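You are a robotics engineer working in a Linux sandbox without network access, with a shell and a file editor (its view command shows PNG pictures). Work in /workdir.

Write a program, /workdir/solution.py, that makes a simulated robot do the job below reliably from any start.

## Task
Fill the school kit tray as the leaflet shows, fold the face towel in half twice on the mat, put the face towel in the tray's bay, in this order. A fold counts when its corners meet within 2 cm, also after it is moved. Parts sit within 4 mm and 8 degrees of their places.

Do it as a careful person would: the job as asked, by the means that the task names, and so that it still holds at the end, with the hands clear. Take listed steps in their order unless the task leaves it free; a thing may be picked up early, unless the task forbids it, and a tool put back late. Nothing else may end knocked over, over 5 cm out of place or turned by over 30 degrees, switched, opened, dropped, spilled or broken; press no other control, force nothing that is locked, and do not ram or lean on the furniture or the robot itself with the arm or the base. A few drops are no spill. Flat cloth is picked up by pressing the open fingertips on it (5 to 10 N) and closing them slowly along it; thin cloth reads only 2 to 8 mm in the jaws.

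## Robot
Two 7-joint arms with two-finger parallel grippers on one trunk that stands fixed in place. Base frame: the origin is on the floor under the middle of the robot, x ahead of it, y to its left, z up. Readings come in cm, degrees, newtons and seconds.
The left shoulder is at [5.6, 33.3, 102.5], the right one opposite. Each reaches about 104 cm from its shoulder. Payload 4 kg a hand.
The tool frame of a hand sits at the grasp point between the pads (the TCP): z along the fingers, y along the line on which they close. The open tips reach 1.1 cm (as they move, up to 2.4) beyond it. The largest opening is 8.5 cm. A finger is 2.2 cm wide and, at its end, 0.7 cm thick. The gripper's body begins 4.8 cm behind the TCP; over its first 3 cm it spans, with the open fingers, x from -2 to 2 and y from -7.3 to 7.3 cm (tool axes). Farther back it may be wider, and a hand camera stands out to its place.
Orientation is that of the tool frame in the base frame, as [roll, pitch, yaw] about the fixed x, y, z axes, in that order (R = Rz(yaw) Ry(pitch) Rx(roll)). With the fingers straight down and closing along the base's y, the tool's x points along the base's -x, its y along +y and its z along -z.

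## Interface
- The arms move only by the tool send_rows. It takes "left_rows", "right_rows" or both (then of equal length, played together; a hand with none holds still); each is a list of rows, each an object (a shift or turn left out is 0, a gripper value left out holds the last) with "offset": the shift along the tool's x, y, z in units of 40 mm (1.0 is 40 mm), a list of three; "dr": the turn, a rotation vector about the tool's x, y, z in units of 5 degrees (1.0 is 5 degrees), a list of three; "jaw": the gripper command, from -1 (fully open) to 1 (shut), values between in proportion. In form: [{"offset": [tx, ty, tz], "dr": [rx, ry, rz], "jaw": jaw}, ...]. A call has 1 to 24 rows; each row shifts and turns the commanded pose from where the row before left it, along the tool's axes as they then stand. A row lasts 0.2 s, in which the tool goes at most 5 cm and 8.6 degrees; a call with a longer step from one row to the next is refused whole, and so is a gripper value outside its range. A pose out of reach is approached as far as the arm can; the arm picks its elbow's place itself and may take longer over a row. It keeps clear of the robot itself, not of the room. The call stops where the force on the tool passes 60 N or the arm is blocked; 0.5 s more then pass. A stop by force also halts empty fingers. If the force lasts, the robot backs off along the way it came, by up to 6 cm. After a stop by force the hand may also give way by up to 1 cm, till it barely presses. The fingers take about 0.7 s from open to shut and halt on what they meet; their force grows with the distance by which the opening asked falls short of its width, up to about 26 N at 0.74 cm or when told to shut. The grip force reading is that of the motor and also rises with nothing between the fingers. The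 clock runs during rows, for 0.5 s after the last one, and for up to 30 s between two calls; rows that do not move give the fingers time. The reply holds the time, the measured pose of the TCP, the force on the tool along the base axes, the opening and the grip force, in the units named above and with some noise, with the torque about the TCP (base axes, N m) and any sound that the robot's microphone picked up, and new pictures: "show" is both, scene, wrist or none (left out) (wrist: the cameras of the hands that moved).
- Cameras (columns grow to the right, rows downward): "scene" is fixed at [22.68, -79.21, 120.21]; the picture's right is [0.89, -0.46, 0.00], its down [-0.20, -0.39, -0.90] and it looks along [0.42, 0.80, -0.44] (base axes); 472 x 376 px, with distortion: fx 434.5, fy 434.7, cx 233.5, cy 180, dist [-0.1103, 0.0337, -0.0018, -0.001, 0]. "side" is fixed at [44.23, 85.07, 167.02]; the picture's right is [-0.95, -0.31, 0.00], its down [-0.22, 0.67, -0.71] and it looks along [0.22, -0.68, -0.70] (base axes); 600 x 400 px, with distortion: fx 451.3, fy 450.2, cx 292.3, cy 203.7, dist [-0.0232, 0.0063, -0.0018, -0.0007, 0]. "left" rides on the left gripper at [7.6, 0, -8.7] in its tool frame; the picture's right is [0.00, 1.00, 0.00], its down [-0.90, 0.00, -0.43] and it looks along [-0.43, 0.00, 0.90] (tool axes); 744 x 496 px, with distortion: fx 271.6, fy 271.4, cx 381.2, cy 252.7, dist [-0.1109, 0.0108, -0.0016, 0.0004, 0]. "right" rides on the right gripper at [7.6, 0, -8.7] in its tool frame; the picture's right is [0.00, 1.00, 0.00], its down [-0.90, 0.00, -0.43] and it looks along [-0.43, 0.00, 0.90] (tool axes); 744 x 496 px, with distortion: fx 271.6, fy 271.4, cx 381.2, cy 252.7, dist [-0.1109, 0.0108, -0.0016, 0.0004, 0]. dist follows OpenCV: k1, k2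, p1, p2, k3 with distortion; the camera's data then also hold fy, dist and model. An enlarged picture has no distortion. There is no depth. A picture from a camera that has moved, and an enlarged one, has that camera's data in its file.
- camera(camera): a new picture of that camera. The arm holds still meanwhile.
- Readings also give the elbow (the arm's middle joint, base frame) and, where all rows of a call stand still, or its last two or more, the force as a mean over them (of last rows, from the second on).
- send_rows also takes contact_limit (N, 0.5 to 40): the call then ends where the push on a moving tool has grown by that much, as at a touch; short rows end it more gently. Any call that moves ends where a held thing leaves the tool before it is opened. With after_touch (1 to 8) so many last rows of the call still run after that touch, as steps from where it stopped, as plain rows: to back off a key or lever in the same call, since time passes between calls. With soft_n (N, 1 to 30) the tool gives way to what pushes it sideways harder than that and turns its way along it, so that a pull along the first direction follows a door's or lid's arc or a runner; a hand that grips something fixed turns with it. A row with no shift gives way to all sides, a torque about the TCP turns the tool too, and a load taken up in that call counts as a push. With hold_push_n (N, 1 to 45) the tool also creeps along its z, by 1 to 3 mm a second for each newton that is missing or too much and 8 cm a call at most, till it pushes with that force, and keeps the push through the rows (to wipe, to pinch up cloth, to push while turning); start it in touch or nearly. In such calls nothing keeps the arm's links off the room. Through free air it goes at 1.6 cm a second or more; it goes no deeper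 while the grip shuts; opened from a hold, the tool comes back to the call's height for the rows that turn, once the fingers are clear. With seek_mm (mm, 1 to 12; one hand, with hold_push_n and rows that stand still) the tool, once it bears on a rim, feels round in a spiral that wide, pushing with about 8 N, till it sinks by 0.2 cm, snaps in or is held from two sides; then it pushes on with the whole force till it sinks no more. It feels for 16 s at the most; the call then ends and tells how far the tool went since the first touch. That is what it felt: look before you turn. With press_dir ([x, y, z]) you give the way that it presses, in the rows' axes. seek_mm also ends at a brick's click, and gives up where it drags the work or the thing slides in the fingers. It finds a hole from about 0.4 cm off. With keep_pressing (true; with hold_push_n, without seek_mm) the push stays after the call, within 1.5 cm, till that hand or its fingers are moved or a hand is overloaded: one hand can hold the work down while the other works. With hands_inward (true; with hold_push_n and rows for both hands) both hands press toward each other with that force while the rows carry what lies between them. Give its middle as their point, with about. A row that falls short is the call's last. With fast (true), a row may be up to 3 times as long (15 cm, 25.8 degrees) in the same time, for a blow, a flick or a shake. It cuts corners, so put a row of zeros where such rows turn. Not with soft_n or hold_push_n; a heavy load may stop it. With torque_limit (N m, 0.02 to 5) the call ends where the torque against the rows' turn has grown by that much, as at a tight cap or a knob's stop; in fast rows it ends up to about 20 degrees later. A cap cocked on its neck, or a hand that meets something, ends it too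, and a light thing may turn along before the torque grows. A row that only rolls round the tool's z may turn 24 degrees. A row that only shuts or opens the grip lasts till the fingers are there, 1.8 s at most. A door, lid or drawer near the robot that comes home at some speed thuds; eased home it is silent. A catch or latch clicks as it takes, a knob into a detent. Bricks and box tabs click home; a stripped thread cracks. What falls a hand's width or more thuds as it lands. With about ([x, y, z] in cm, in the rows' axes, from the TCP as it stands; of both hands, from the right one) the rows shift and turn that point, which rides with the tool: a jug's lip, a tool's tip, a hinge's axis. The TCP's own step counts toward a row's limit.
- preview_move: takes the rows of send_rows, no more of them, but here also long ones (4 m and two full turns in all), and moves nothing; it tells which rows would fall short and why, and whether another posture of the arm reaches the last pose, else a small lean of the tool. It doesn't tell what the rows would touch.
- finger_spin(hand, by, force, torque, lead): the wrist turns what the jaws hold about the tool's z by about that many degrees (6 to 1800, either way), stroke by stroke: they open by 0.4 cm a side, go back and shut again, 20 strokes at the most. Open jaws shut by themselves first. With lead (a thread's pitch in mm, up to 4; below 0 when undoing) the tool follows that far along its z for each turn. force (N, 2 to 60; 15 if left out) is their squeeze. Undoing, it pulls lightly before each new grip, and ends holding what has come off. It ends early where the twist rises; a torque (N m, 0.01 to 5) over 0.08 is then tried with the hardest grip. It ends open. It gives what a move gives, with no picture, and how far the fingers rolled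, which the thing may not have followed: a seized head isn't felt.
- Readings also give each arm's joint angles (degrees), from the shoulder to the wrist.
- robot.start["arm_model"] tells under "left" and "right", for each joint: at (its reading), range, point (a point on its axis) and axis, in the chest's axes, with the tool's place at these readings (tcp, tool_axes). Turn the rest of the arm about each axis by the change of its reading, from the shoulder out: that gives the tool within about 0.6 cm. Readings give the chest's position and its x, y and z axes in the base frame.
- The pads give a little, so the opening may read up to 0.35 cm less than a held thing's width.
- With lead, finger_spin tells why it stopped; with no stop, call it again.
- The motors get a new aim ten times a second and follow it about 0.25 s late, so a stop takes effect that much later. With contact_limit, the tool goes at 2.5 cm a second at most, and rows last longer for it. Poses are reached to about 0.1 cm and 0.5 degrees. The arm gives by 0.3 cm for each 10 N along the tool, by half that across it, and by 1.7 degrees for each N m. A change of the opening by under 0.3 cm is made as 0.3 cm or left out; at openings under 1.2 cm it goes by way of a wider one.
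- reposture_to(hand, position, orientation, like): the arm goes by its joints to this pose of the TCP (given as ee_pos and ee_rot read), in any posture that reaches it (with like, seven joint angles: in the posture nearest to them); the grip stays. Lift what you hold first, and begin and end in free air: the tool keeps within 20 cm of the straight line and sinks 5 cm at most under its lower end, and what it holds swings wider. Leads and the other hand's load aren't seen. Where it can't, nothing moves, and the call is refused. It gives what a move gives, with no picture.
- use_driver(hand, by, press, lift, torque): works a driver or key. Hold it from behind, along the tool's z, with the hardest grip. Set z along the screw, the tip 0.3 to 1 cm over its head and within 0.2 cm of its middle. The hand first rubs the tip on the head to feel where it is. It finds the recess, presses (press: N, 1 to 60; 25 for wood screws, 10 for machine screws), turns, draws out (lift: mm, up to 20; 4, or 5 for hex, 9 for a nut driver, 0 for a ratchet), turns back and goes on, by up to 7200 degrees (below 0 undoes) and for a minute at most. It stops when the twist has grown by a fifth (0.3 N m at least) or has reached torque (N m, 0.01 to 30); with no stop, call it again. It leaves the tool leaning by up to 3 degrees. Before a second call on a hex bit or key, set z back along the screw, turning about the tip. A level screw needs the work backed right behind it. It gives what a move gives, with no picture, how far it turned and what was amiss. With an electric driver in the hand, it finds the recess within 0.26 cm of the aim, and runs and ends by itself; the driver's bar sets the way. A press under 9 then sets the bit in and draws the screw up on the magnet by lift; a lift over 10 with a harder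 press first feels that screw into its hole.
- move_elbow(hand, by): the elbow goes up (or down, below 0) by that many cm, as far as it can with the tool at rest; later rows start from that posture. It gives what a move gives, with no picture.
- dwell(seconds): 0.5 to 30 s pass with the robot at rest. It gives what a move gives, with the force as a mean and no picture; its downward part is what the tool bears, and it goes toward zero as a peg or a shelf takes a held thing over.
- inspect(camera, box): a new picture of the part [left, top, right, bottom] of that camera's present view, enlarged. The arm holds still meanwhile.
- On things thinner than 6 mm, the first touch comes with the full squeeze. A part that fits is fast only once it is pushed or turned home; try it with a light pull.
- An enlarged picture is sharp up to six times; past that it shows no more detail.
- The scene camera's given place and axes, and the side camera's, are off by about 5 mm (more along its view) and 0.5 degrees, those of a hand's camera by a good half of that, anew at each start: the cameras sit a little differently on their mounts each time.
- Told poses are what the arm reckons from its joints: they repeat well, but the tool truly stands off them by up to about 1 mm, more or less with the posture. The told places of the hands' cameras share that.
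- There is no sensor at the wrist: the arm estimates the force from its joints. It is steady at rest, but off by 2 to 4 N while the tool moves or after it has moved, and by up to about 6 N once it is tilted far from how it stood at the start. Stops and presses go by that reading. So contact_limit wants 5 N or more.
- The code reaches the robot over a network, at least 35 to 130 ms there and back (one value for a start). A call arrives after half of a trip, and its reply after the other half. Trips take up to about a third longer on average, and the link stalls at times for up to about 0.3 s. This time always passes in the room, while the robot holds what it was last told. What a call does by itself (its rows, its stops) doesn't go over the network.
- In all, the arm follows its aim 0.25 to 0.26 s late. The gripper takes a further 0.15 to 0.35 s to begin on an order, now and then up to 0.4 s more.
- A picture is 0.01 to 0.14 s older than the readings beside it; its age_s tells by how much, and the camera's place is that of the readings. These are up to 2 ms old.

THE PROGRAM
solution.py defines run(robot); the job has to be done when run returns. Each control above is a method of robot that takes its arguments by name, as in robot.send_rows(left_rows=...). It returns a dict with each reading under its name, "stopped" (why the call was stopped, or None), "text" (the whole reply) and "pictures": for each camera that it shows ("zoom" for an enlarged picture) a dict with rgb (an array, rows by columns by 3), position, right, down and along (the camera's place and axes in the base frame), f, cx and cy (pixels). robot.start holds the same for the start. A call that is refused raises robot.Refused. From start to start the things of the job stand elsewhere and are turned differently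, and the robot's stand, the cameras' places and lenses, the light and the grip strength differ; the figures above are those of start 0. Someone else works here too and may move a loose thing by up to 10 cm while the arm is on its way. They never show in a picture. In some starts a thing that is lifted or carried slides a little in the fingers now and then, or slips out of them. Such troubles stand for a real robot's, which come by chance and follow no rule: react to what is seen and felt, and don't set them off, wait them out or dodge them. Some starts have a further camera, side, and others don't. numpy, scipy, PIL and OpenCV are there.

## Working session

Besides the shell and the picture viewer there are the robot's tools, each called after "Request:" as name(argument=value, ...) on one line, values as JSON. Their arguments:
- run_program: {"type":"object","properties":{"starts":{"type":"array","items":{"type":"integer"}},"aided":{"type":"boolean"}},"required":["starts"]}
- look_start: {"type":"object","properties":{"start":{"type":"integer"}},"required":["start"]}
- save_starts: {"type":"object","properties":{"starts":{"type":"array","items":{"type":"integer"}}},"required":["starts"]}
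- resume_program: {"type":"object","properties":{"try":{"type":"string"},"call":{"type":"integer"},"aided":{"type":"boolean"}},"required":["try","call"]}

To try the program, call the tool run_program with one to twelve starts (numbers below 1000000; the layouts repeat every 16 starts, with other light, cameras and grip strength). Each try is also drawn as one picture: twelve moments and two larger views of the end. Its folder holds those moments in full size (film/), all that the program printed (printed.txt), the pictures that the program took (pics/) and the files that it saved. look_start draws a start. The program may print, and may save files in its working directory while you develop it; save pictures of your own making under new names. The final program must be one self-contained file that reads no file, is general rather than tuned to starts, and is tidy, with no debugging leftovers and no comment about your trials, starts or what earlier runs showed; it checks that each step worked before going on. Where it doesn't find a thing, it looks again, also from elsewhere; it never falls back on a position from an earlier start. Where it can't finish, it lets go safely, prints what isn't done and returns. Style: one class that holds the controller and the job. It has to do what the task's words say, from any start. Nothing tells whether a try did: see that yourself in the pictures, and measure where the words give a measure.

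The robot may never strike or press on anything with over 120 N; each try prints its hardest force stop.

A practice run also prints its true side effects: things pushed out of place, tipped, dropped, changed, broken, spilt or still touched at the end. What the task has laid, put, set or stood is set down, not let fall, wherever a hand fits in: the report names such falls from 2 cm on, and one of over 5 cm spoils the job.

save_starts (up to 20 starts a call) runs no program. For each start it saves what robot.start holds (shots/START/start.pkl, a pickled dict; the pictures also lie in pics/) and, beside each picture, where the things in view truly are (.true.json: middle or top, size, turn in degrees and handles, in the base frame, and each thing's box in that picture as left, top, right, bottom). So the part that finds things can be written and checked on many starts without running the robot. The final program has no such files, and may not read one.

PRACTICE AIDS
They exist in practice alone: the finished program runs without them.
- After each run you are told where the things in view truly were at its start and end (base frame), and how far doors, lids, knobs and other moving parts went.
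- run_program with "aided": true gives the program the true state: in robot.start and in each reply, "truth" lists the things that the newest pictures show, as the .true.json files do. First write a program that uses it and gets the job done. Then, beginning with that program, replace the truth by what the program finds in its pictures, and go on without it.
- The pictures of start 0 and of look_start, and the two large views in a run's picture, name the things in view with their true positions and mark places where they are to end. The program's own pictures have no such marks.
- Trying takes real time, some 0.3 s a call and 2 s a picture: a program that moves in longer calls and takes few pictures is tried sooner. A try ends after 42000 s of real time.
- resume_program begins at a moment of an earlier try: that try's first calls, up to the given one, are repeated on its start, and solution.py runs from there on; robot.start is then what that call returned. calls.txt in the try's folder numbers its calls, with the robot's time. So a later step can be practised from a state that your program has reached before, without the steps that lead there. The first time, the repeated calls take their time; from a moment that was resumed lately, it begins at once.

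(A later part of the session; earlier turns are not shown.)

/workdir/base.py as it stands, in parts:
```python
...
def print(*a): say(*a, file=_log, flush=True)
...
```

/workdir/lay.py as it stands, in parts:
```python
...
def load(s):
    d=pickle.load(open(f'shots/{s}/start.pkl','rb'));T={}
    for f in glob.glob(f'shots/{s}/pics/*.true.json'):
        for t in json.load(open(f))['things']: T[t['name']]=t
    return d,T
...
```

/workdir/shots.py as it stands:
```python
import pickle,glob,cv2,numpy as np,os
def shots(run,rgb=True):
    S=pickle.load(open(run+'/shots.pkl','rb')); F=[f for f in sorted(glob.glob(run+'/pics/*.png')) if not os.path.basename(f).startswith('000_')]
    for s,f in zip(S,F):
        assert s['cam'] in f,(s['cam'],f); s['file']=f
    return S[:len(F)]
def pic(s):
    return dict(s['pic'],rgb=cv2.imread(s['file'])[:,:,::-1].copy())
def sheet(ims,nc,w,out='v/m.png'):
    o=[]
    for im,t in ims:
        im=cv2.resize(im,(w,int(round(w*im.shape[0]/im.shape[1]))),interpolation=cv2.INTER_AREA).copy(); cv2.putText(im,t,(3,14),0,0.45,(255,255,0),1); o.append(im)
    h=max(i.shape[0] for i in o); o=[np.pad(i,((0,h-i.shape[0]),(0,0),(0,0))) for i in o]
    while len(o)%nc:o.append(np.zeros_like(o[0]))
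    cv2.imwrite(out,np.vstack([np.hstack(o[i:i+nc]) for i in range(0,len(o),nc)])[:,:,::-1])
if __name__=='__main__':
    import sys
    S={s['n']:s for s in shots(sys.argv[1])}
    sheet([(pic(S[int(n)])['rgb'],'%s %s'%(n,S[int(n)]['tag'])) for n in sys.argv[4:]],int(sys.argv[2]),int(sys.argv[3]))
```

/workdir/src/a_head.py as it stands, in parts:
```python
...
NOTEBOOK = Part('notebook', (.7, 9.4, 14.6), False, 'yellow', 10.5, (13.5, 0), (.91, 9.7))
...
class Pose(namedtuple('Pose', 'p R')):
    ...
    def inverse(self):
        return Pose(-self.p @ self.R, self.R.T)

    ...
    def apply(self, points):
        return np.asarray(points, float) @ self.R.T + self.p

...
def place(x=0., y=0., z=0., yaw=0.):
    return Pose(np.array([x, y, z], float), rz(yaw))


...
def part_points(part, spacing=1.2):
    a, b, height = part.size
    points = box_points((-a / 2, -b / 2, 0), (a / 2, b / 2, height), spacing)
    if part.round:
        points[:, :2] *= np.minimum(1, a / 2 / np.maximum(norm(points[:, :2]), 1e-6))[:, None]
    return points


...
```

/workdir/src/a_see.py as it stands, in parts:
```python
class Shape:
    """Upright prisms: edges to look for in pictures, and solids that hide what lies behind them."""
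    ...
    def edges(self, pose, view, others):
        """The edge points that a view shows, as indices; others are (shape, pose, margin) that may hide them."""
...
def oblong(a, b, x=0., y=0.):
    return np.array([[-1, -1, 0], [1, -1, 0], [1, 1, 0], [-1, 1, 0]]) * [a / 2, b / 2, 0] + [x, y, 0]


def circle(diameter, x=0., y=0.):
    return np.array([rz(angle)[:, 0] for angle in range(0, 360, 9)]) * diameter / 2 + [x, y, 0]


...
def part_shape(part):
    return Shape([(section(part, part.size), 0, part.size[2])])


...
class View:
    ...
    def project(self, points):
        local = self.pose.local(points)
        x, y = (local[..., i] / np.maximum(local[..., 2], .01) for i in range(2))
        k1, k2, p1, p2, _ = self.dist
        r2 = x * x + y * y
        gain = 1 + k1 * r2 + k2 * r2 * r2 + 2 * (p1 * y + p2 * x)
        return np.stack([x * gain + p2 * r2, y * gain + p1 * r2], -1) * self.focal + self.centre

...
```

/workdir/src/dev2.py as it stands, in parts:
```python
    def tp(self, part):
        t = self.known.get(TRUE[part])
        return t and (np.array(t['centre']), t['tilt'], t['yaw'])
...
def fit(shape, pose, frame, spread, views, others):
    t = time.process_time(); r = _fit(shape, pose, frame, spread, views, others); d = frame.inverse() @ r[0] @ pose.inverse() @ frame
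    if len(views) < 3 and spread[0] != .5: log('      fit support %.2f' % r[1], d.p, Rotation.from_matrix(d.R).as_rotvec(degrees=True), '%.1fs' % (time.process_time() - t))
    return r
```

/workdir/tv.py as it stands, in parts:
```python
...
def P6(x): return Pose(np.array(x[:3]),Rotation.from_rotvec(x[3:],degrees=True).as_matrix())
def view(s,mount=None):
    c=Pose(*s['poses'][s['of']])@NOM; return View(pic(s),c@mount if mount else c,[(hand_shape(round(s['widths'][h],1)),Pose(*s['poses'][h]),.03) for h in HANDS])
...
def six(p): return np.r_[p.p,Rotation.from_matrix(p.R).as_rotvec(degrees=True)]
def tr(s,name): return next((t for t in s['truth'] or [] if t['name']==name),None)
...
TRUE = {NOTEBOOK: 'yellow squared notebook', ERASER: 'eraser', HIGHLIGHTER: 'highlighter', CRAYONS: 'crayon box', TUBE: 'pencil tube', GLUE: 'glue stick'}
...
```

```bash
cd /workdir; cut -c1-210 runs/017_start21/log.txt | grep -v "^      err" | head -230
```

```text
1 t5 send 24 L [ 46.37  28.59 106.65] F [0.3, 0.7, -1.8] w 8.53 0.1 q [23, -3, 14, 111, 6, 48, -19] 
1 t5 send 24 R [ 45.64 -27.04 106.86] F [-0.6, 1.3, 0.8] w 8.53 0.1 q [29, -4, 16, 111, 8, 50, -10] 
2 t6 send 1 L [ 46.    27.99 107.04] F [-0.2, -1.2, -1.4] w 8.53 0.1 q [24, -4, 13, 111, 8, 48, -16] 
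2 t6 send 1 R [ 45.99 -28.03 107.01] F [-1.0, 1.7, 0.8] w 8.53 0.0 q [28, -4, 16, 112, 8, 48, -15] 
4 picture left 
6 picture right 
      fit support 0.86 [-0.36  0.18 -0.24] [ 0.03  0.01 -0.22] 0.2s
      fit support 0.94 [-0.28 -0.06  0.01] [ 0.01 -0.01 -0.08] 0.1s
      fit support 0.25 [ 0.03 -0.11  0.06] [0.02 0.   1.33] 0.1s
      fit support 0.26 [0.98 0.4  0.03] [-0.    0.   -0.71] 0.1s
      fit support 0.86 [-2.08  0.03 -0.35] [ 0.02  0.01 -0.81] 0.1s
      fit support 0.95 [-2.03 -0.08 -0.08] [ 0.01 -0.01 -0.71] 0.1s
      fit support 0.25 [ 1.75 -0.23  0.01] [ 0.03 -0.    0.83] 0.1s
      fit support 0.26 [1.89 0.23 0.05] [-0.01 -0.01 -0.27] 0.1s
   tray [ 70.78 -20.62  73.  ] yaw -0.1 tilt 0.0 err [0.18 0.39] -0.1
7 t15 send 10 L [43.05 52.01 99.94] F [0.4, -1.1, -1.9] w 8.53 0.1 q [-1, 13, 38, 104, -17, 58, 46] 
== calibrate real 39
8 t19 send 15 R [68.82 10.86 96.84] F [-0.6, 1.2, 1.1] w 8.53 0.1 q [36, 45, 3, 62, -4, 40, 2] 
10 picture zoom calibrate
      fit support 0.68 [-0.14  0.07 -0.04] [-0.   -0.01 -0.03] 0.2s
   mount right [ 0.14 -0.07  0.04] [0.   0.01 0.03]
11 t24 send 20 R [ 43.13 -52.09  99.87] F [-0.1, 1.4, 0.4] w 8.53 0.0 q [-16, 12, 19, 104, -11, 57, 40] 
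== calibrate real 61
12 t28 send 16 L [68.98 10.85 96.79] F [-0.3, 0.1, -1.3] w 8.53 0.0 q [32, 33, 21, 87, -25, 30, 20] 
14 picture zoom calibrate
      fit support 0.72 [-0.31 -0.2   0.35] [ 0.01 -0.02  0.01] 0.2s
   mount left [ 0.31  0.2  -0.35] [-0.01  0.02 -0.01]
16 picture zoom calibrate
      fit support 0.94 [-0.18 -0.38 -0.  ] [0.02 0.02 0.11] 0.4s
   tray [ 70.59 -21.02  73.  ] yaw 0.0 tilt 0.0 err [-0.01 -0.02] 0.0
== survey ['notebook', 'highlighter', 'crayon box', 'pencil tube', 'glue stick', 'eraser'] real 80
17 t34 send 11 L [54.63 34.99 97.86] F [1.6, -1.2, 0.3] w 8.53 0.1 q [20, 11, 28, 119, -26, 21, 28] 
19 picture left survey
20 t38 send 10 L [65.47 55.1  97.98] F [1.7, -0.7, -0.4] w 8.53 0.2 q [-13, 30, 22, 89, -42, 41, 57] 
22 picture left survey
   locate notebook 0.67 [70.31 36.02 73.34] yaw -18.4 tilt 0.1
   locate highlighter 0.76 [69.63 49.35 72.97] yaw -17.6 tilt 0.1
   locate crayon box 0.87 [75.26 49.1  72.99] yaw -71.4 tilt 0.1
   locate pencil tube 0.96 [59.86 54.25 72.99] yaw 44.9 tilt 0.1
   locate glue stick 0.57 [66.06 44.67 73.  ] yaw 128.9 tilt 0.0
   locate eraser 0.58 [61.92 45.53 72.99] yaw 167.9 tilt 0.0
   found notebook [70.31 36.02 73.34] yaw -18.4 tilt 0.1 | centre err [-0.08 -0.19  0.04] true tilt 90 yaw -109.0
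   found highlighter [69.63 49.35 72.97] yaw -17.6 tilt 0.1 | centre err [ 0.02  0.05 -0.03] true tilt 0 yaw -86.0
   found crayon box [75.26 49.1  72.99] yaw -71.4 tilt 0.1 | centre err [ 0.05 -0.    0.04] true tilt 0 yaw -162.0
   found pencil tube [59.86 54.25 72.99] yaw 44.9 tilt 0.1 | centre err [-0.04  0.04 -0.01] true tilt 0 yaw 66.0
   found glue stick [66.06 44.67 73.  ] yaw 128.9 tilt 0.0 | centre err [-0.04  0.07  0.05] true tilt 0 yaw -92.0
   found eraser [61.92 45.53 72.99] yaw 167.9 tilt 0.0 | centre err [ 0.02  0.02 -0.01] true tilt 0 yaw -98.0
== shift real 111
23 t46 send 10 L [ 43.01  52.04 100.03] F [-0.4, -1.0, -0.7] w 8.53 0.1 q [-5, 12, 32, 104, -14, 58, 42] 
24 t50 send 17 R [ 56.03 -21.17  90.59] F [-1.1, -0.8, 0.8] w 2.65 0.0 q [8, 35, -8, 84, 5, 61, 72] 
26 picture zoom shift
      fit support 0.95 [-0.01 -0.02 -0.08] [ 0.04  0.06 -0.22] 0.2s
   tray [ 70.59 -21.    73.  ] yaw -0.2 tilt 0.0 err [-0.01  0.02] -0.2
27 t54 send 11 R [ 55.89 -21.02  79.73] F [-0.4, -0.6, -1.0] w 2.65 0.1 q [10, 44, -6, 91, 6, 45, 72] 
28 t56 send 1 R [ 55.82 -21.02  76.68] F [-1.2, 1.5, 0.5] w 2.65 0.0 q [10, 47, -6, 92, 6, 41, 71] 
29 t58 send 1 R [ 55.81 -21.03  76.78] F [-0.2, 1.6, 0.2] w 0.39 33.6 q [10, 47, -6, 92, 7, 41, 71] 
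30 t61 send 16 R [ 44.83 -20.96  76.78] F [1.1, 0.1, 0.4] w 0.39 33.1 q [13, 38, -6, 114, 7, 28, 66] 
   tray [ 59.59 -21.02  73.  ] yaw 0.0 tilt 0.0 err [-0.01 -0.02] 0.0
31 t63 send 1 R [ 44.81 -20.96  76.78] F [-1.2, 0.3, 0.0] w 2.6 0.0 q [13, 38, -6, 114, 7, 28, 66] 
32 t66 send 13 R [ 44.89 -21.05  90.75] F [-1.6, 0.0, 0.6] w 2.6 0.1 q [11, 23, -8, 106, 4, 52, 70] 
34 picture zoom shift
      fit support 0.95 [ 0.   -0.11 -0.07] [ 0.04  0.06 -0.58] 0.3s
   tray [ 59.6  -21.03  73.  ] yaw -0.6 tilt 0.0 err [-0.    0.02] -0.6
PLAN notebook 13 left lean -45 az 251->90 skew 0 + right lean 0 az -89->89 skew 0
35 t76 send 17 R [ 43.08 -52.11  99.97] F [-1.7, 0.1, 0.9] w 2.6 0.0 q [-17, 12, 18, 103, -11, 58, 39] 
== take notebook real 197
36 t82 send 21 L [69.   32.28 90.91] F [0.6, 0.9, -0.6] w 2.31 0.0 q [30, 52, 19, 69, 34, 64, 74] 
38 picture left take notebook
      fit support 0.86 [0.06 0.01 0.02] [-0.07  0.02 -0.38] 0.1s
      fit support 0.82 [ 0.06  0.03 -0.02] [ 0.02 -0.03  0.32] 0.1s
      fit support 0.67 [ 0.06 -0.02 -0.01] [0.02 0.01 1.09] 0.1s
40 picture zoom take notebook
      fit support 0.84 [ 0.05 -0.03  0.01] [-0.02  0.02 -0.5 ] 0.1s
41 t85 send 2 L [69.11 32.42 91.1 ] F [0.4, 0.5, 0.4] w 2.31 0.1 q [30, 52, 18, 69, 34, 64, 75] 
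42 t87 send 8 L [69.18 32.41 87.39] F [-0.5, 0.1, 0.9] w 2.31 0.1 q [31, 55, 20, 71, 34, 60, 72] 
43 t88 send 1 L [69.17 32.42 87.38] F [-0.7, -0.7, -1.2] w 0.73 36.9 q [31, 55, 20, 72, 34, 60, 72] 
44 t90 send 6 L [69.12 32.42 91.4 ] F [-1.9, -0.1, -1.2] w 0.73 36.7 q [30, 52, 20, 70, 34, 64, 75] 
== pass real 234
45 t96 send 24 L [64.43 12.11 92.56] F [0.4, -0.4, -2.0] w 0.73 36.9 q [20, 42, 19, 74, -38, 63, -26] 
46 t98 send 11 L [62.67  4.69 93.  ] F [1.8, -0.6, -1.7] w 0.73 36.8 q [15, 47, 17, 76, -62, 71, -65] 
47 t103 send 19 R [ 46.68 -26.72  93.46] F [0.0, 0.0, 0.7] w 8.53 0.1 q [-33, 40, -14, 100, -41, 74, 139] 
49 picture zoom pass
51 picture zoom pass
      fit support 0.73 [ 0.15 -0.01 -0.12] [0.24 0.01 0.23] 0.2s
   HELD notebook [62.6   1.19 78.9 ] yaw 179.6 tilt 0.3 | centre err [-0.08  0.46  0.  ] true tilt 90 yaw 90.0 change [-0.15  0.01  0.12] [-0.24 -0.01 -0.23]
52 t106 send 1 L [62.63  4.46 93.07] F [3.9, -2.6, -2.3] w 0.73 36.7 q [15, 46, 16, 77, -63, 70, -65] 
53 t113 send 24 R [ 60.18 -12.53  98.07] F [-1.1, 0.3, 1.3] w 3.04 0.1 q [31, 40, 30, 64, -28, 81, -64] 
54 t115 send 7 R [62.58 -9.95 98.87] F [-0.5, 0.1, 0.9] w 3.04 0.0 q [37, 48, 40, 50, -29, 90, -97] 
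55 t116 send 5 R [62.58 -1.94 98.91] F [0.0, 0.6, -0.4] w 3.04 0.1 q [39, 54, 39, 36, -30, 96, -108] 
56 t119 send 2 R [62.58 -1.87 93.03] F [-0.5, 1.4, 0.4] w 3.04 0.0 q [41, 55, 38, 46, -30, 86, -105] 
57 t121 send 1 R [62.7  -1.92 92.92] F [-0.7, 0.8, 1.2] w 0.73 36.9 q [41, 55, 38, 46, -30, 86, -105] 
58 t122 send 1 L [62.63  4.5  93.07] F [0.7, -1.4, -0.6] w 2.99 0.1 q [15, 47, 16, 77, -62, 71, -65] 
59 t124 send 7 L [62.63 16.8  97.34] F [0.8, -1.9, -2.5] w 2.99 0.1 q [4, 43, 18, 74, -57, 82, -61] 
60 t128 send 19 L [ 43.12  52.07 100.07] F [0.9, -1.7, -2.0] w 2.99 0.1 q [-13, 12, 22, 104, -12, 58, 40] 
== insert real 364
61 t134 send 24 R [ 72.2  -16.96  92.97] F [0.1, -0.4, -0.1] w 0.73 36.8 q [15, 60, 8, 28, -7, 91, 63] 
62 t135 send 5 R [ 73.07 -18.28  92.9 ] F [-2.3, 1.4, -0.1] w 0.73 36.2 q [14, 62, 6, 25, -6, 93, 78] 
63 t140 send 17 L [50.34  1.4  93.57] F [2.5, -1.3, -1.4] w 8.48 0.0 q [-5, 36, -20, 112, -77, 40, 136] 
65 picture zoom insert
67 picture zoom insert
      fit support 0.99 [-0.06  0.05 -0.  ] [-0.02  0.   -0.  ] 0.1s
   tray [ 59.53 -20.97  73.  ] yaw -0.6 tilt 0.0 err [-0.07  0.08] -0.6
      fit support 0.92 [-0.03 -0.   -0.  ] [ 0.01 -0.12 -0.07] 0.2s
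      fit support 0.64 [ 0.16 -0.01  0.06] [ 0.14  0.28 -0.1 ] 0.1s
   HELD notebook [ 73.03 -20.95  78.82] yaw -0.7 tilt 0.3 | centre err [ 0.04 -0.29 -0.08] true tilt 90 yaw -91.0 change [-0.16  0.   -0.06] [-0.14 -0.28  0.1 ]
68 t144 send 2 R [ 73.   -18.41  91.66] F [-0.7, 0.5, 0.7] w 0.73 36.8 q [14, 62, 6, 28, -6, 90, 79] 
69 t144 send 2 R [ 73.04 -18.4   90.99] F [-1.3, 0.1, 0.7] w 0.73 36.7 q [14, 62, 6, 28, -5, 90, 79] 
70 t147 send 7 R [ 73.05 -18.41  90.5 ] F [-1.2, 0.2, 1.4] w 0.73 37.1 q [14, 62, 6, 29, -5, 89, 79] stopped in row 7 (right hand): the force on the tool changed by as much as was asked; the commanded pose now 
72 picture zoom insert
74 picture zoom insert
      fit support 0.99 [-0.01  0.01  0.02] [-0.01  0.    0.09] 0.2s
   tray [ 59.52 -20.98  73.  ] yaw -0.5 tilt 0.0 err [-0.08  0.06] -0.5
      fit support 0.92 [-0.04 -0.    0.01] [-0.01 -0.11 -0.06] 0.2s
      fit support 0.55 [ 0.11  0.01 -0.04] [-0.02 -0.05 -0.06] 0.1s
   HELD notebook [ 72.98 -21.07  76.49] yaw -0.5 tilt 0.2 | centre err [ 0.   -0.26 -0.01] true tilt 90 yaw -91.0 change [-0.11 -0.01  0.04] [0.02 0.05 0.06]
75 t150 send 3 R [ 73.04 -18.43  92.9 ] F [-0.7, -0.4, 1.5] w 0.73 36.3 q [14, 62, 6, 24, -5, 94, 78] 
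77 picture zoom insert
79 picture zoom insert
      fit support 0.99 [0.   0.01 0.  ] [-0.01  0.   -0.1 ] 0.1s
   tray [ 59.53 -20.95  73.  ] yaw -0.6 tilt 0.0 err [-0.07  0.1 ] -0.6
      fit support 0.91 [-0.03 -0.01  0.  ] [ 0.02 -0.11 -0.08] 0.2s
      fit support 0.68 [-0.03 -0.01  0.06] [ 0.1   0.01 -0.05] 0.1s
   HELD notebook [ 72.97 -21.12  78.86] yaw -0.6 tilt 0.3 | centre err [-0.   -0.2  -0.04] true tilt 90 yaw -91.0 change [ 0.03  0.01 -0.06] [-0.1  -0.01  0.05]
80 t154 send 2 R [ 73.04 -18.36  91.71] F [-1.2, 0.7, 0.8] w 0.73 37.0 q [14, 61, 6, 28, -5, 90, 78] 
81 t155 send 2 R [ 73.02 -18.33  91.01] F [-0.9, -0.3, 0.8] w 0.73 36.9 q [14, 62, 6, 28, -5, 90, 78] 
82 t157 send 7 R [ 73.   -18.37  90.47] F [-1.3, 0.3, 1.7] w 0.73 36.9 q [14, 62, 6, 30, -5, 88, 78] stopped in row 7 (right hand): the force on the tool changed by as much as was asked; the commanded pose now 
84 picture zoom insert
86 picture zoom insert
      fit support 0.99 [-0.01 -0.    0.02] [-0.01 -0.    0.1 ] 0.2s
   tray [ 59.52 -20.97  73.  ] yaw -0.5 tilt 0.0 err [-0.08  0.07] -0.5
      fit support 0.92 [-0.04 -0.01  0.01] [ 0.   -0.12 -0.06] 0.2s
      fit support 0.60 [ 0.02  0.01 -0.07] [-0.01 -0.16 -0.06] 0.1s
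   HELD notebook [ 72.94 -21.01  76.47] yaw -0.4 tilt 0.2 | centre err [-0.04 -0.21 -0.03] true tilt 90 yaw -91.0 change [-0.03 -0.01  0.07] [0.01 0.16 0.06]
87 t161 send 3 R [ 72.97 -18.35  92.92] F [0.3, 0.0, 0.6] w 0.73 36.7 q [13, 62, 6, 25, -5, 93, 78] 
89 picture zoom insert
91 picture zoom insert
      fit support 0.99 [-0.02  0.01 -0.  ] [-0.01 -0.    0.  ] 0.2s
   tray [ 59.5  -20.96  73.  ] yaw -0.5 tilt 0.0 err [-0.1   0.08] -0.5
      fit support 0.92 [-0.04 -0.01  0.  ] [ 0.02 -0.14 -0.04] 0.2s
      fit support 0.68 [-0.03 -0.    0.06] [ 0.03  0.09 -0.03] 0.1s
   HELD notebook [ 72.93 -20.98  78.88] yaw -0.4 tilt 0.1 | centre err [-0.06 -0.29 -0.12] true tilt 90 yaw -91.0 change [ 0.03  0.   -0.06] [-0.03 -0.09  0.03]
92 t164 send 2 R [ 73.11 -18.42  91.72] F [-1.0, 0.0, 0.6] w 0.73 36.3 q [13, 62, 6, 27, -5, 91, 78] 
93 t165 send 2 R [ 73.12 -18.4   91.01] F [-1.0, -0.2, 1.1] w 0.73 37.1 q [14, 61, 6, 30, -5, 88, 78] 
94 t168 send 7 R [ 73.19 -18.43  90.46] F [-0.6, -0.8, 1.5] w 0.73 37.2 q [14, 62, 6, 30, -5, 88, 78] stopped in row 7 (right hand): the force on the tool changed by as much as was asked; the commanded pose now
96 picture zoom insert
98 picture zoom insert
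      fit support 0.99 [0.03 0.   0.01] [-0.01  0.   -0.04] 0.2s
   tray [ 59.53 -20.95  73.  ] yaw -0.5 tilt 0.0 err [-0.07  0.09] -0.5
      fit support 0.92 [-0.03 -0.01  0.01] [ 0.02 -0.1  -0.07] 0.2s
      fit support 0.52 [ 0.04  0.01 -0.08] [-0.05 -0.14 -0.04] 0.1s
   HELD notebook [ 73.21 -21.07  76.48] yaw -0.9 tilt 0.2 | centre err [-0.01 -0.26 -0.02] true tilt 90 yaw -91.0 change [-0.04 -0.    0.08] [0.05 0.14 0.04]
99 t172 send 3 R [ 73.22 -18.42  92.9 ] F [-0.1, 0.2, 0.5] w 0.73 37.0 q [13, 63, 6, 23, -5, 95, 78] 
101 picture zoom insert
103 picture zoom insert
      fit support 1.00 [ 0.   -0.02  0.02] [-0.01  0.   -0.03] 0.2s
   tray [ 59.53 -20.96  73.  ] yaw -0.5 tilt 0.0 err [-0.07  0.08] -0.5
      fit support 0.92 [-0.03 -0.    0.  ] [ 0.   -0.11 -0.07] 0.3s
      fit support 0.66 [-0.03 -0.    0.08] [ 0.05  0.14 -0.06] 0.1s
   HELD notebook [ 73.11 -21.13  78.88] yaw -0.8 tilt 0.4 | centre err [ 0.05 -0.3  -0.02] true tilt 90 yaw -91.0 change [ 0.04  0.   -0.08] [-0.05 -0.14  0.06]
104 t175 send 2 R [ 72.86 -18.41  91.78] F [-0.7, 1.1, 0.9] w 0.73 37.0 q [14, 61, 5, 30, -5, 89, 78] 
105 t176 send 3 R [ 73.   -18.44  90.99] F [-1.7, 0.0, 0.4] w 0.73 36.2 q [13, 61, 5, 30, -5, 88, 78] 
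106 t179 send 7 R [ 72.94 -18.43  90.48] F [0.0, 0.5, 1.5] w 0.73 36.6 q [14, 61, 5, 32, -4, 87, 79] stopped in row 7 (right hand): the force on the tool changed by as much as was asked; the commanded pose now 
108 picture zoom insert
110 picture zoom insert
      fit support 0.99 [-0.02 -0.01  0.01] [-0.01  0.   -0.  ] 0.2s
   tray [ 59.51 -20.97  73.  ] yaw -0.6 tilt 0.0 err [-0.09  0.08] -0.6
      fit support 0.91 [-0.04 -0.    0.01] [-0.   -0.13 -0.09] 0.2s
      fit support 0.60 [ 0.02  0.01 -0.04] [-0.05 -0.14 -0.06] 0.1s
   HELD notebook [ 72.9  -21.14  76.48] yaw -0.2 tilt 0.3 | centre err [ 0.02 -0.3  -0.02] true tilt 90 yaw -91.0 change [-0.02 -0.    0.04] [0.05 0.14 0.06]
111 t182 send 3 R [ 72.98 -18.4   92.95] F [-1.5, 1.6, -1.0] w 0.73 37.0 q [14, 62, 5, 24, -4, 94, 78] 
113 picture zoom insert
115 picture zoom insert
      fit support 0.99 [ 0.03 -0.    0.01] [-0.01 -0.    0.01] 0.2s
   tray [ 59.54 -20.98  73.  ] yaw -0.5 tilt 0.0 err [-0.06  0.07] -0.5
      fit support 0.92 [-0.03 -0.    0.  ] [ 0.01 -0.11 -0.07] 0.2s
      fit support 0.59 [-0.03  0.    0.05] [0.05 0.16 0.  ] 0.1s
   HELD notebook [ 72.88 -21.22  78.91] yaw -0.2 tilt 0.7 | centre err [ 0.03 -0.24 -0.09] true tilt 90 yaw -91.0 change [ 0.03 -0.01 -0.05] [-0.05 -0.16 -0.  ]
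116 t186 send 2 R [ 73.09 -18.34  91.76] F [-1.4, 0.5, 1.6] w 0.73 36.7 q [13, 62, 5, 26, -4, 92, 78] 
117 t187 send 2 R [ 73.08 -18.27  90.93] F [-0.2, -0.6, 1.8] w 0.73 36.9 q [13, 61, 5, 30, -4, 88, 78] 
118 t189 send 7 R [ 73.05 -18.31  90.46] F [0.5, 0.0, 0.6] w 0.73 36.8 q [13, 62, 5, 30, -4, 88, 78] stopped in row 7 (right hand): the force on the tool changed by as much as was asked; the commanded pose now 
120 picture zoom insert
122 picture zoom insert
      fit support 0.99 [-0.    0.02  0.  ] [-0.02  0.    0.03] 0.1s
   tray [ 59.53 -20.97  73.  ] yaw -0.5 tilt 0.0 err [-0.07  0.08] -0.5
      fit support 0.92 [-0.03 -0.01  0.01] [ 0.01 -0.11 -0.07] 0.2s
      fit support 0.54 [-0.02  0.   -0.08] [-0.04  0.25 -0.04] 0.1s
   HELD notebook [ 73.04 -20.99  76.47] yaw -0.2 tilt 0.1 | centre err [ 0.05 -0.3  -0.03] true tilt 90 yaw -91.0 change [ 0.03 -0.    0.08] [ 0.04 -0.25  0.04]
123 t193 send 3 R [ 73.06 -18.24  92.98] F [-1.5, 1.1, 0.5] w 0.73 37.2 q [14, 63, 5, 23, -4, 94, 78] 
125 picture zoom insert
127 picture zoom insert
      fit support 1.00 [ 0.01 -0.02 -0.01] [-0.02  0.   -0.02] 0.2s
   tray [ 59.54 -20.98  73.  ] yaw -0.5 tilt 0.0 err [-0.06  0.06] -0.5
      fit support 0.93 [-0.03 -0.   -0.01] [ 0.01 -0.12 -0.06] 0.2s
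      fit support 0.66 [ 0.02 -0.01  0.07] [ 0.01 -0.28 -0.04] 0.1s
   HELD notebook [ 73.04 -21.11  78.91] yaw -0.2 tilt 0.8 | centre err [ 0.06 -0.32 -0.1 ] true tilt 90 yaw -91.0 change [-0.02  0.01 -0.07] [-0.01  0.28  0.04]
128 t197 send 2 R [ 73.01 -18.53  91.74] F [0.1, -0.5, 2.6] w 0.73 36.7 q [13, 62, 5, 28, -4, 90, 78] 
129 t198 send 2 R [ 73.02 -18.52  90.9 ] F [0.5, 0.2, 0.4] w 0.73 36.5 q [13, 62, 5, 29, -4, 89, 78] 
130 t200 send 7 R [ 73.05 -18.54  90.46] F [-0.1, -0.2, 1.1] w 0.73 36.6 q [13, 62, 5, 30, -4, 88, 78] stopped in row 7 (right hand): the force on the tool changed by as much as was asked; the commanded pose no
132 picture zoom insert
134 picture zoom insert
      fit support 0.98 [-0.01  0.01  0.01] [-0.   -0.   -0.04] 0.2s
   tray [ 59.54 -20.97  73.  ] yaw -0.6 tilt 0.0 err [-0.06  0.08] -0.6
      fit support 0.92 [-0.03 -0.    0.01] [-0.  -0.1 -0.1] 0.2s
      fit support 0.57 [ 0.03 -0.01 -0.06] [ 0.03 -0.16 -0.03] 0.1s
   HELD notebook [ 73.01 -21.22  76.47] yaw -0.6 tilt 0.2 | centre err [ 0.02 -0.31 -0.03] true tilt 90 yaw -91.0 change [-0.04  0.01  0.06] [-0.03  0.16  0.03]
135 t204 send 3 R [ 73.1  -18.54  92.87] F [-0.5, -0.7, 0.6] w 0.73 37.2 q [13, 62, 4, 25, -4, 93, 78] 
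== recover notebook the notebook does not enter its socket real 617
136 t208 send 17 L [ 42.98  52.01 100.11] F [1.5, -0.4, 0.4] w 8.48 0.0 q [-14, 11, 21, 104, -11, 58, 39] 
137 t210 send 11 R [ 54.55 -18.29  91.38] F [-2.3, 0.5, -0.1] w 0.73 36.5 q [18, 33, 2, 86, -1, 61, 74] 
138 t214 send 16 R [ 54.56 -18.36  87.39] F [0.1, 0.0, 1.1] w 0.73 37.0 q [19, 36, 3, 89, -2, 55, 74] stopped in row 16 (right hand): the force on the tool changed by as much as was asked; the commanded pose no
139 t216 send 1 R [ 54.56 -18.36  87.38] F [0.2, 0.0, 1.1] w 1.4 0.2 q [19, 36, 3, 89, -2, 55, 74] 
140 t217 send 3 R [ 54.53 -18.36  90.95] F [-1.2, -0.2, 0.1] w 1.4 0.1 q [19, 34, 3, 86, -2, 60, 74] 
== survey ['notebook'] real 649
141 t221 send 18 R [ 54.61 -25.96  97.99] F [-1.0, 1.4, -0.3] w 8.48 0.1 q [38, 12, 31, 118, -3, 20, -7] 
143 picture right survey
144 t224 send 9 R [ 65.62 -13.    97.97] F [-2.1, 1.4, 1.1] w 8.48 0.1 q [45, 30, 32, 91, -8, 32, -16] 
146 picture right survey
   locate notebook 0.00 None
147 t230 send 15 R [ 42.93 -51.95  99.9 ] F [-0.1, 0.4, 0.8] w 8.48 0.0 q [-2, 12, 36, 105, -16, 58, 44] 
148 t234 send 16 L [54.59  2.98 98.08] F [0.3, -0.4, -0.6] w 8.48 0.0 q [49, 24, 9, 98, 29, 38, -62] 
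150 picture left survey
   locate notebook 0.00 None
151 t239 send 9 L [65.64 18.93 98.07] F [0.6, -1.0, -0.9] w 8.48 0.2 q [19, 26, 1, 94, 18, 30, -31] 
153 picture left survey
   locate notebook 0.00 None
154 t244 send 9 L [54.63 35.01 98.02] F [-0.7, -0.8, -0.5] w 8.48 0.1 q [-14, 11, -12, 118, 2, 19, 2] 
156 picture left survey
   locate notebook 0.00 None
157 t249 send 10 L [74.55 45.05 97.87] F [-0.6, 0.3, -2.2] w 8.48 0.0 q [-20, 37, -12, 77, 1, 35, 12] 
159 picture left survey
```

```bash
cd /workdir; cat > t10.py <<'EOF'
from tv import *
import sys
S={s['n']:s for s in shots('runs/017_start21')}
ims=[]
for n in (49,51,72,74):
    s=S[n]; ims.append((pic(s)['rgb'],str(n))); print(tr(s,TRUE[NOTEBOOK]))
sheet(ims,2,744)
EOF
python t10.py
```

```text
{'name': 'yellow squared notebook', 'centre': [62.7, 0.7, 86.2], 'size': [9.4, 14.6, 0.7], 'yaw': 90.0, 'tilt': 90, 'foot_top_z': [78.8, 93.5]}
{'name': 'yellow squared notebook', 'centre': [62.7, 0.7, 86.2], 'size': [9.4, 14.6, 0.7], 'yaw': 90.0, 'tilt': 90, 'foot_top_z': [78.8, 93.5]}
{'name': 'yellow squared notebook', 'centre': [73.0, -20.8, 83.8], 'size': [9.4, 14.6, 0.7], 'yaw': -91.0, 'tilt': 90, 'foot_top_z': [76.5, 91.1]}
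{'name': 'yellow squared notebook', 'centre': [73.0, -20.8, 83.8], 'size': [9.4, 14.6, 0.7], 'yaw': -91.0, 'tilt': 90, 'foot_top_z': [76.5, 91.1]}
```

View /workdir/v/m.png

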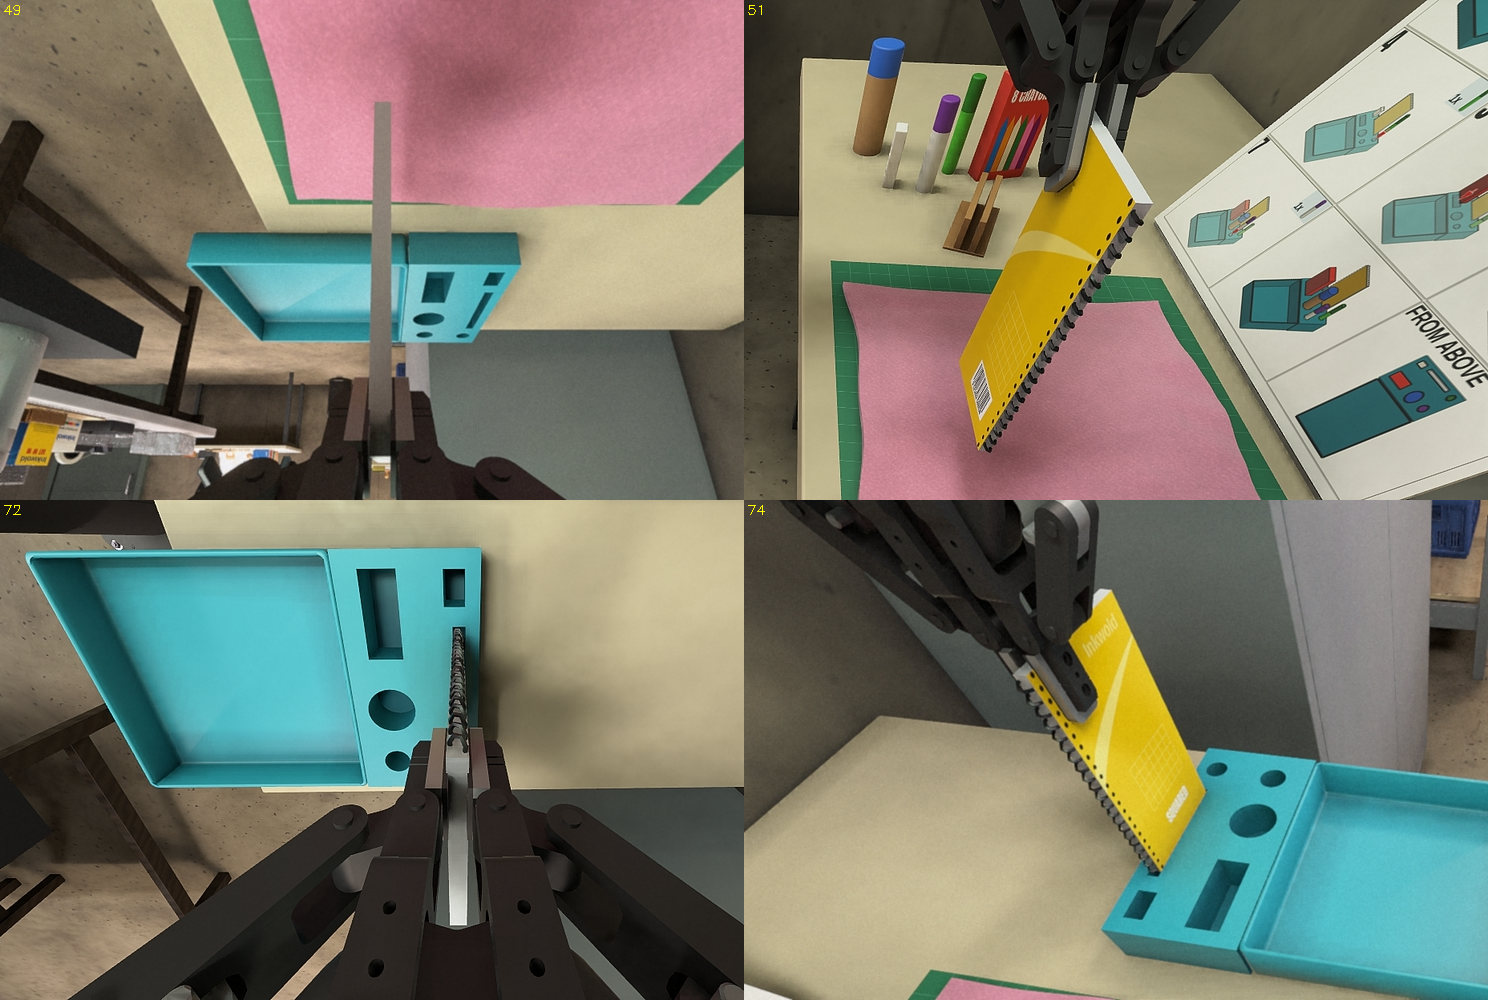

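```bash
cd /workdir; cat > t10.py <<'EOF'
from tv import *
import sys
S={s['n']:s for s in shots('runs/017_start21')}
M={'right':P6([.14,-.07,.04,0,.01,.03]),'left':P6([.31,.2,-.35,-.01,.02,-.01])}
# estimate cover width by fitting boxes of differing widths
for n1,n2 in ((49,51),(65,67),(72,74),(77,79),(84,86)):
    a,b=S[n1],S[n2]; va,vb=view(a,M[a['of']]),view(b,M[b['of']])
    t=tr(b,TRUE[NOTEBOOK]); tp=place(*t['centre'][:2],t['centre'][2]-7.3,t['yaw']+90)
    out=[]
    for w in (9.4,9.2,9.1,9.0,8.9,8.8):
        sh=Shape([(oblong(.7,w,0,-(9.4-w)/2),0,14.6)])
        p,s=fit(sh,tp,tp@place(z=12.),(.07,.3,.3,2,.5,.5),[va,vb],[])
        out.append('%.1f: %.2f %s'%(w,s,six(tp.inverse()@p)[[1,2,3]]))
    print(n1,*out,sep=' | ')
ims=[]
for n in (51,74):
    s=S[n]; v=view(s,M[s['of']]); t=tr(s,TRUE[NOTEBOOK]); tp=place(*t['centre'][:2],t['centre'][2]-7.3,t['yaw']+90)
    uv=v.project(tp.apply(part_points(NOTEBOOK,50))); lo=np.maximum(uv.min(0)-20,0).astype(int); hi=(uv.max(0)+20).astype(int)
    im=cv2.resize(v.rgb,None,fx=3,fy=3,interpolation=cv2.INTER_CUBIC)
    sh=part_shape(NOTEBOOK)
    for u in v.project(tp.apply(sh.points[sh.edges(tp,v,[])])): cv2.circle(im,tuple(np.rint((u*3+1)).astype(int)),2,(255,0,255),-1)
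    ims.append((im[lo[1]*3:hi[1]*3,lo[0]*3:hi[0]*3],str(n)))
sheet(ims,2,600)
EOF
python t10.py
```

```text
49 | 9.4: 0.69 [-0.36  0.05  0.03] | 9.2: 0.76 [-0.2   0.04  0.  ] | 9.1: 0.76 [-0.11  0.04  0.  ] | 9.0: 0.78 [-0.05  0.04 -0.07] | 8.9: 0.78 [-0.03  0.03 -0.2 ] | 8.8: 0.75 [-0.02  0.02 -0.36]
65 | 9.4: 0.52 [-0.13 -0.11 -0.57] | 9.2: 0.65 [ 0.07 -0.08 -0.18] | 9.1: 0.72 [ 0.09 -0.07  0.17] | 9.0: 0.72 [ 0.15 -0.07  0.27] | 8.9: 0.71 [ 0.22 -0.05  0.37] | 8.8: 0.75 [ 0.3  -0.05  0.54]
72 | 9.4: 0.57 [ 0.01 -0.06 -0.45] | 9.2: 0.68 [ 0.06 -0.06 -0.15] | 9.1: 0.65 [ 0.15 -0.05  0.42] | 9.0: 0.73 [ 0.05 -0.04 -0.01] | 8.9: 0.70 [ 0.08 -0.05 -0.01] | 8.8: 0.70 [ 0.19 -0.02  0.43]
77 | 9.4: 0.56 [-0.23 -0.05 -0.07] | 9.2: 0.69 [ 0.02 -0.06 -0.57] | 9.1: 0.71 [ 0.08 -0.04 -0.01] | 9.0: 0.74 [ 0.1  -0.04  0.06] | 8.9: 0.74 [ 0.14 -0.04 -0.06] | 8.8: 0.75 [ 0.21 -0.04  0.02]
84 | 9.4: 0.58 [ 0.01 -0.06 -0.6 ] | 9.2: 0.69 [ 0.12 -0.06  0.  ] | 9.1: 0.68 [ 0.16 -0.06  0.32] | 9.0: 0.70 [ 0.09 -0.03  0.07] | 8.9: 0.76 [0.26 0.03 1.07] | 8.8: 0.72 [0.31 0.03 0.96]
```

View /workdir/v/m.png

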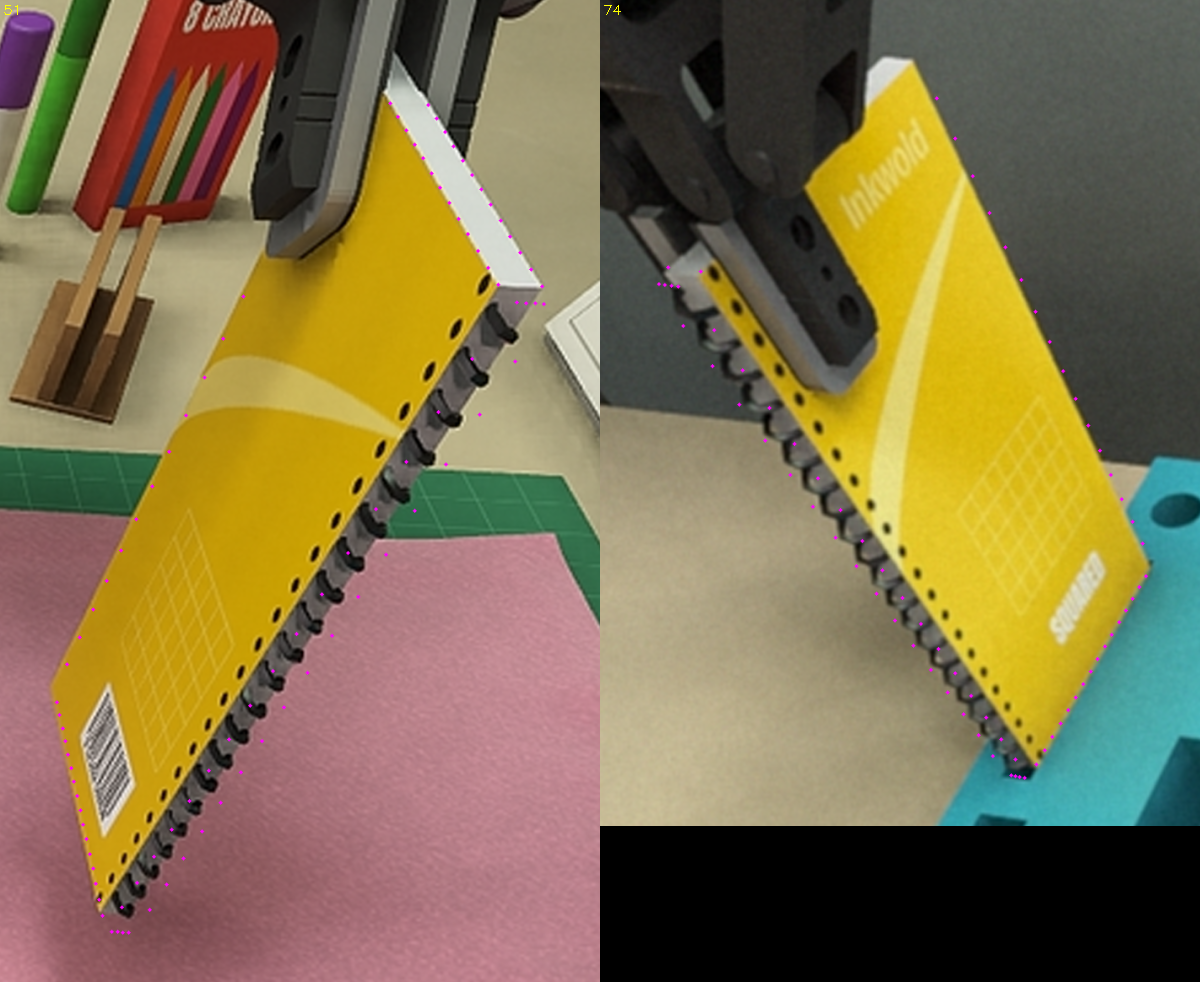

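```bash
cd /workdir; ls shots | tr '\n' ' '; cat lay.py | head -40; python - <<'EOF'
import json,glob,numpy as np
for s in range(16):
    T={}
    for f in glob.glob(f'shots/{s}/**/*.true.json',recursive=True):
        d=json.load(open(f)); d=d if isinstance(d,list) else d.get('things',d)
        for t in d: T[t['name']]=t
    if s==0: print(T.keys())
    b=T.get("tray's bay")
    if not b: print(s,'no bay'); continue
    w=lambda a:(a+180)%360-180
    print(s,[ (n[:6],round(w(T[n]['yaw']-b['yaw']))) for n in ('yellow squared notebook','eraser','crayon box','face towel') if n in T and 'yaw' in T[n]])
EOF
```

```text
0 1 10 101 11 117 12 13 133 14 149 15 165 181 2 21 3 37 4 5 53 6 69 7 8 85 9 import json,glob,pickle,numpy as np
def load(s):
    d=pickle.load(open(f'shots/{s}/start.pkl','rb'));T={}
    for f in glob.glob(f'shots/{s}/pics/*.true.json'):
        for t in json.load(open(f))['things']: T[t['name']]=t
    return d,T
NAMES=['yellow squared notebook','eraser','highlighter','crayon box','pencil tube','glue stick']
if __name__=='__main__':
  for s in range(16):
    d,T=load(s)
    b=T.get("tray's bay"); m=T.get('mat')
    print(s,'mat',m and m['top'][:2],'bay',b and (b['top'][:2],b['yaw']),' '.join('%s(%.0f,%.0f,%d)'%(n[:2],*T[n]['centre'][:2],T[n]['yaw']) if n in T else n[:2]+'?' for n in NAMES), 'L',np.round(d['left_ee_pos']).astype(int),'R',np.round(d['right_ee_pos']).astype(int), d['chest position'])
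dict_keys(['crayon box', 'yellow squared notebook', 'eraser', 'pencil tube', 'glue stick', 'highlighter', 'face towel', 'mat', "tray's bay", 'tall riser', 'purple notebook pack', 'blue notebook pack'])
0 [('yellow', 32), ('eraser', 11), ('crayon', 174)]
1 [('yellow', -12), ('eraser', -35), ('crayon', 53)]
2 [('yellow', 3), ('eraser', -21), ('crayon', -136)]
3 [('yellow', -31), ('eraser', -7), ('crayon', -52)]
4 [('yellow', -27), ('eraser', 6), ('crayon', -125)]
5 [('yellow', -19), ('eraser', -8), ('crayon', -72)]
6 [('yellow', 20), ('eraser', 26), ('crayon', -174)]
7 [('yellow', 37), ('eraser', -2), ('crayon', 141)]
8 [('yellow', 8), ('eraser', -35), ('crayon', -128)]
9 [('yellow', -39), ('eraser', -32), ('crayon', -19)]
10 [('yellow', -23), ('eraser', -29), ('crayon', 5)]
11 [('yellow', 9), ('eraser', 22), ('crayon', 6)]
12 [('yellow', -25), ('eraser', 5), ('crayon', 158)]
13 [('yellow', 31), ('eraser', -18), ('crayon', -144)]
14 [('yellow', 26), ('eraser', 18), ('crayon', -72)]
15 [('yellow', 4), ('eraser', -4), ('crayon', 1)]
```

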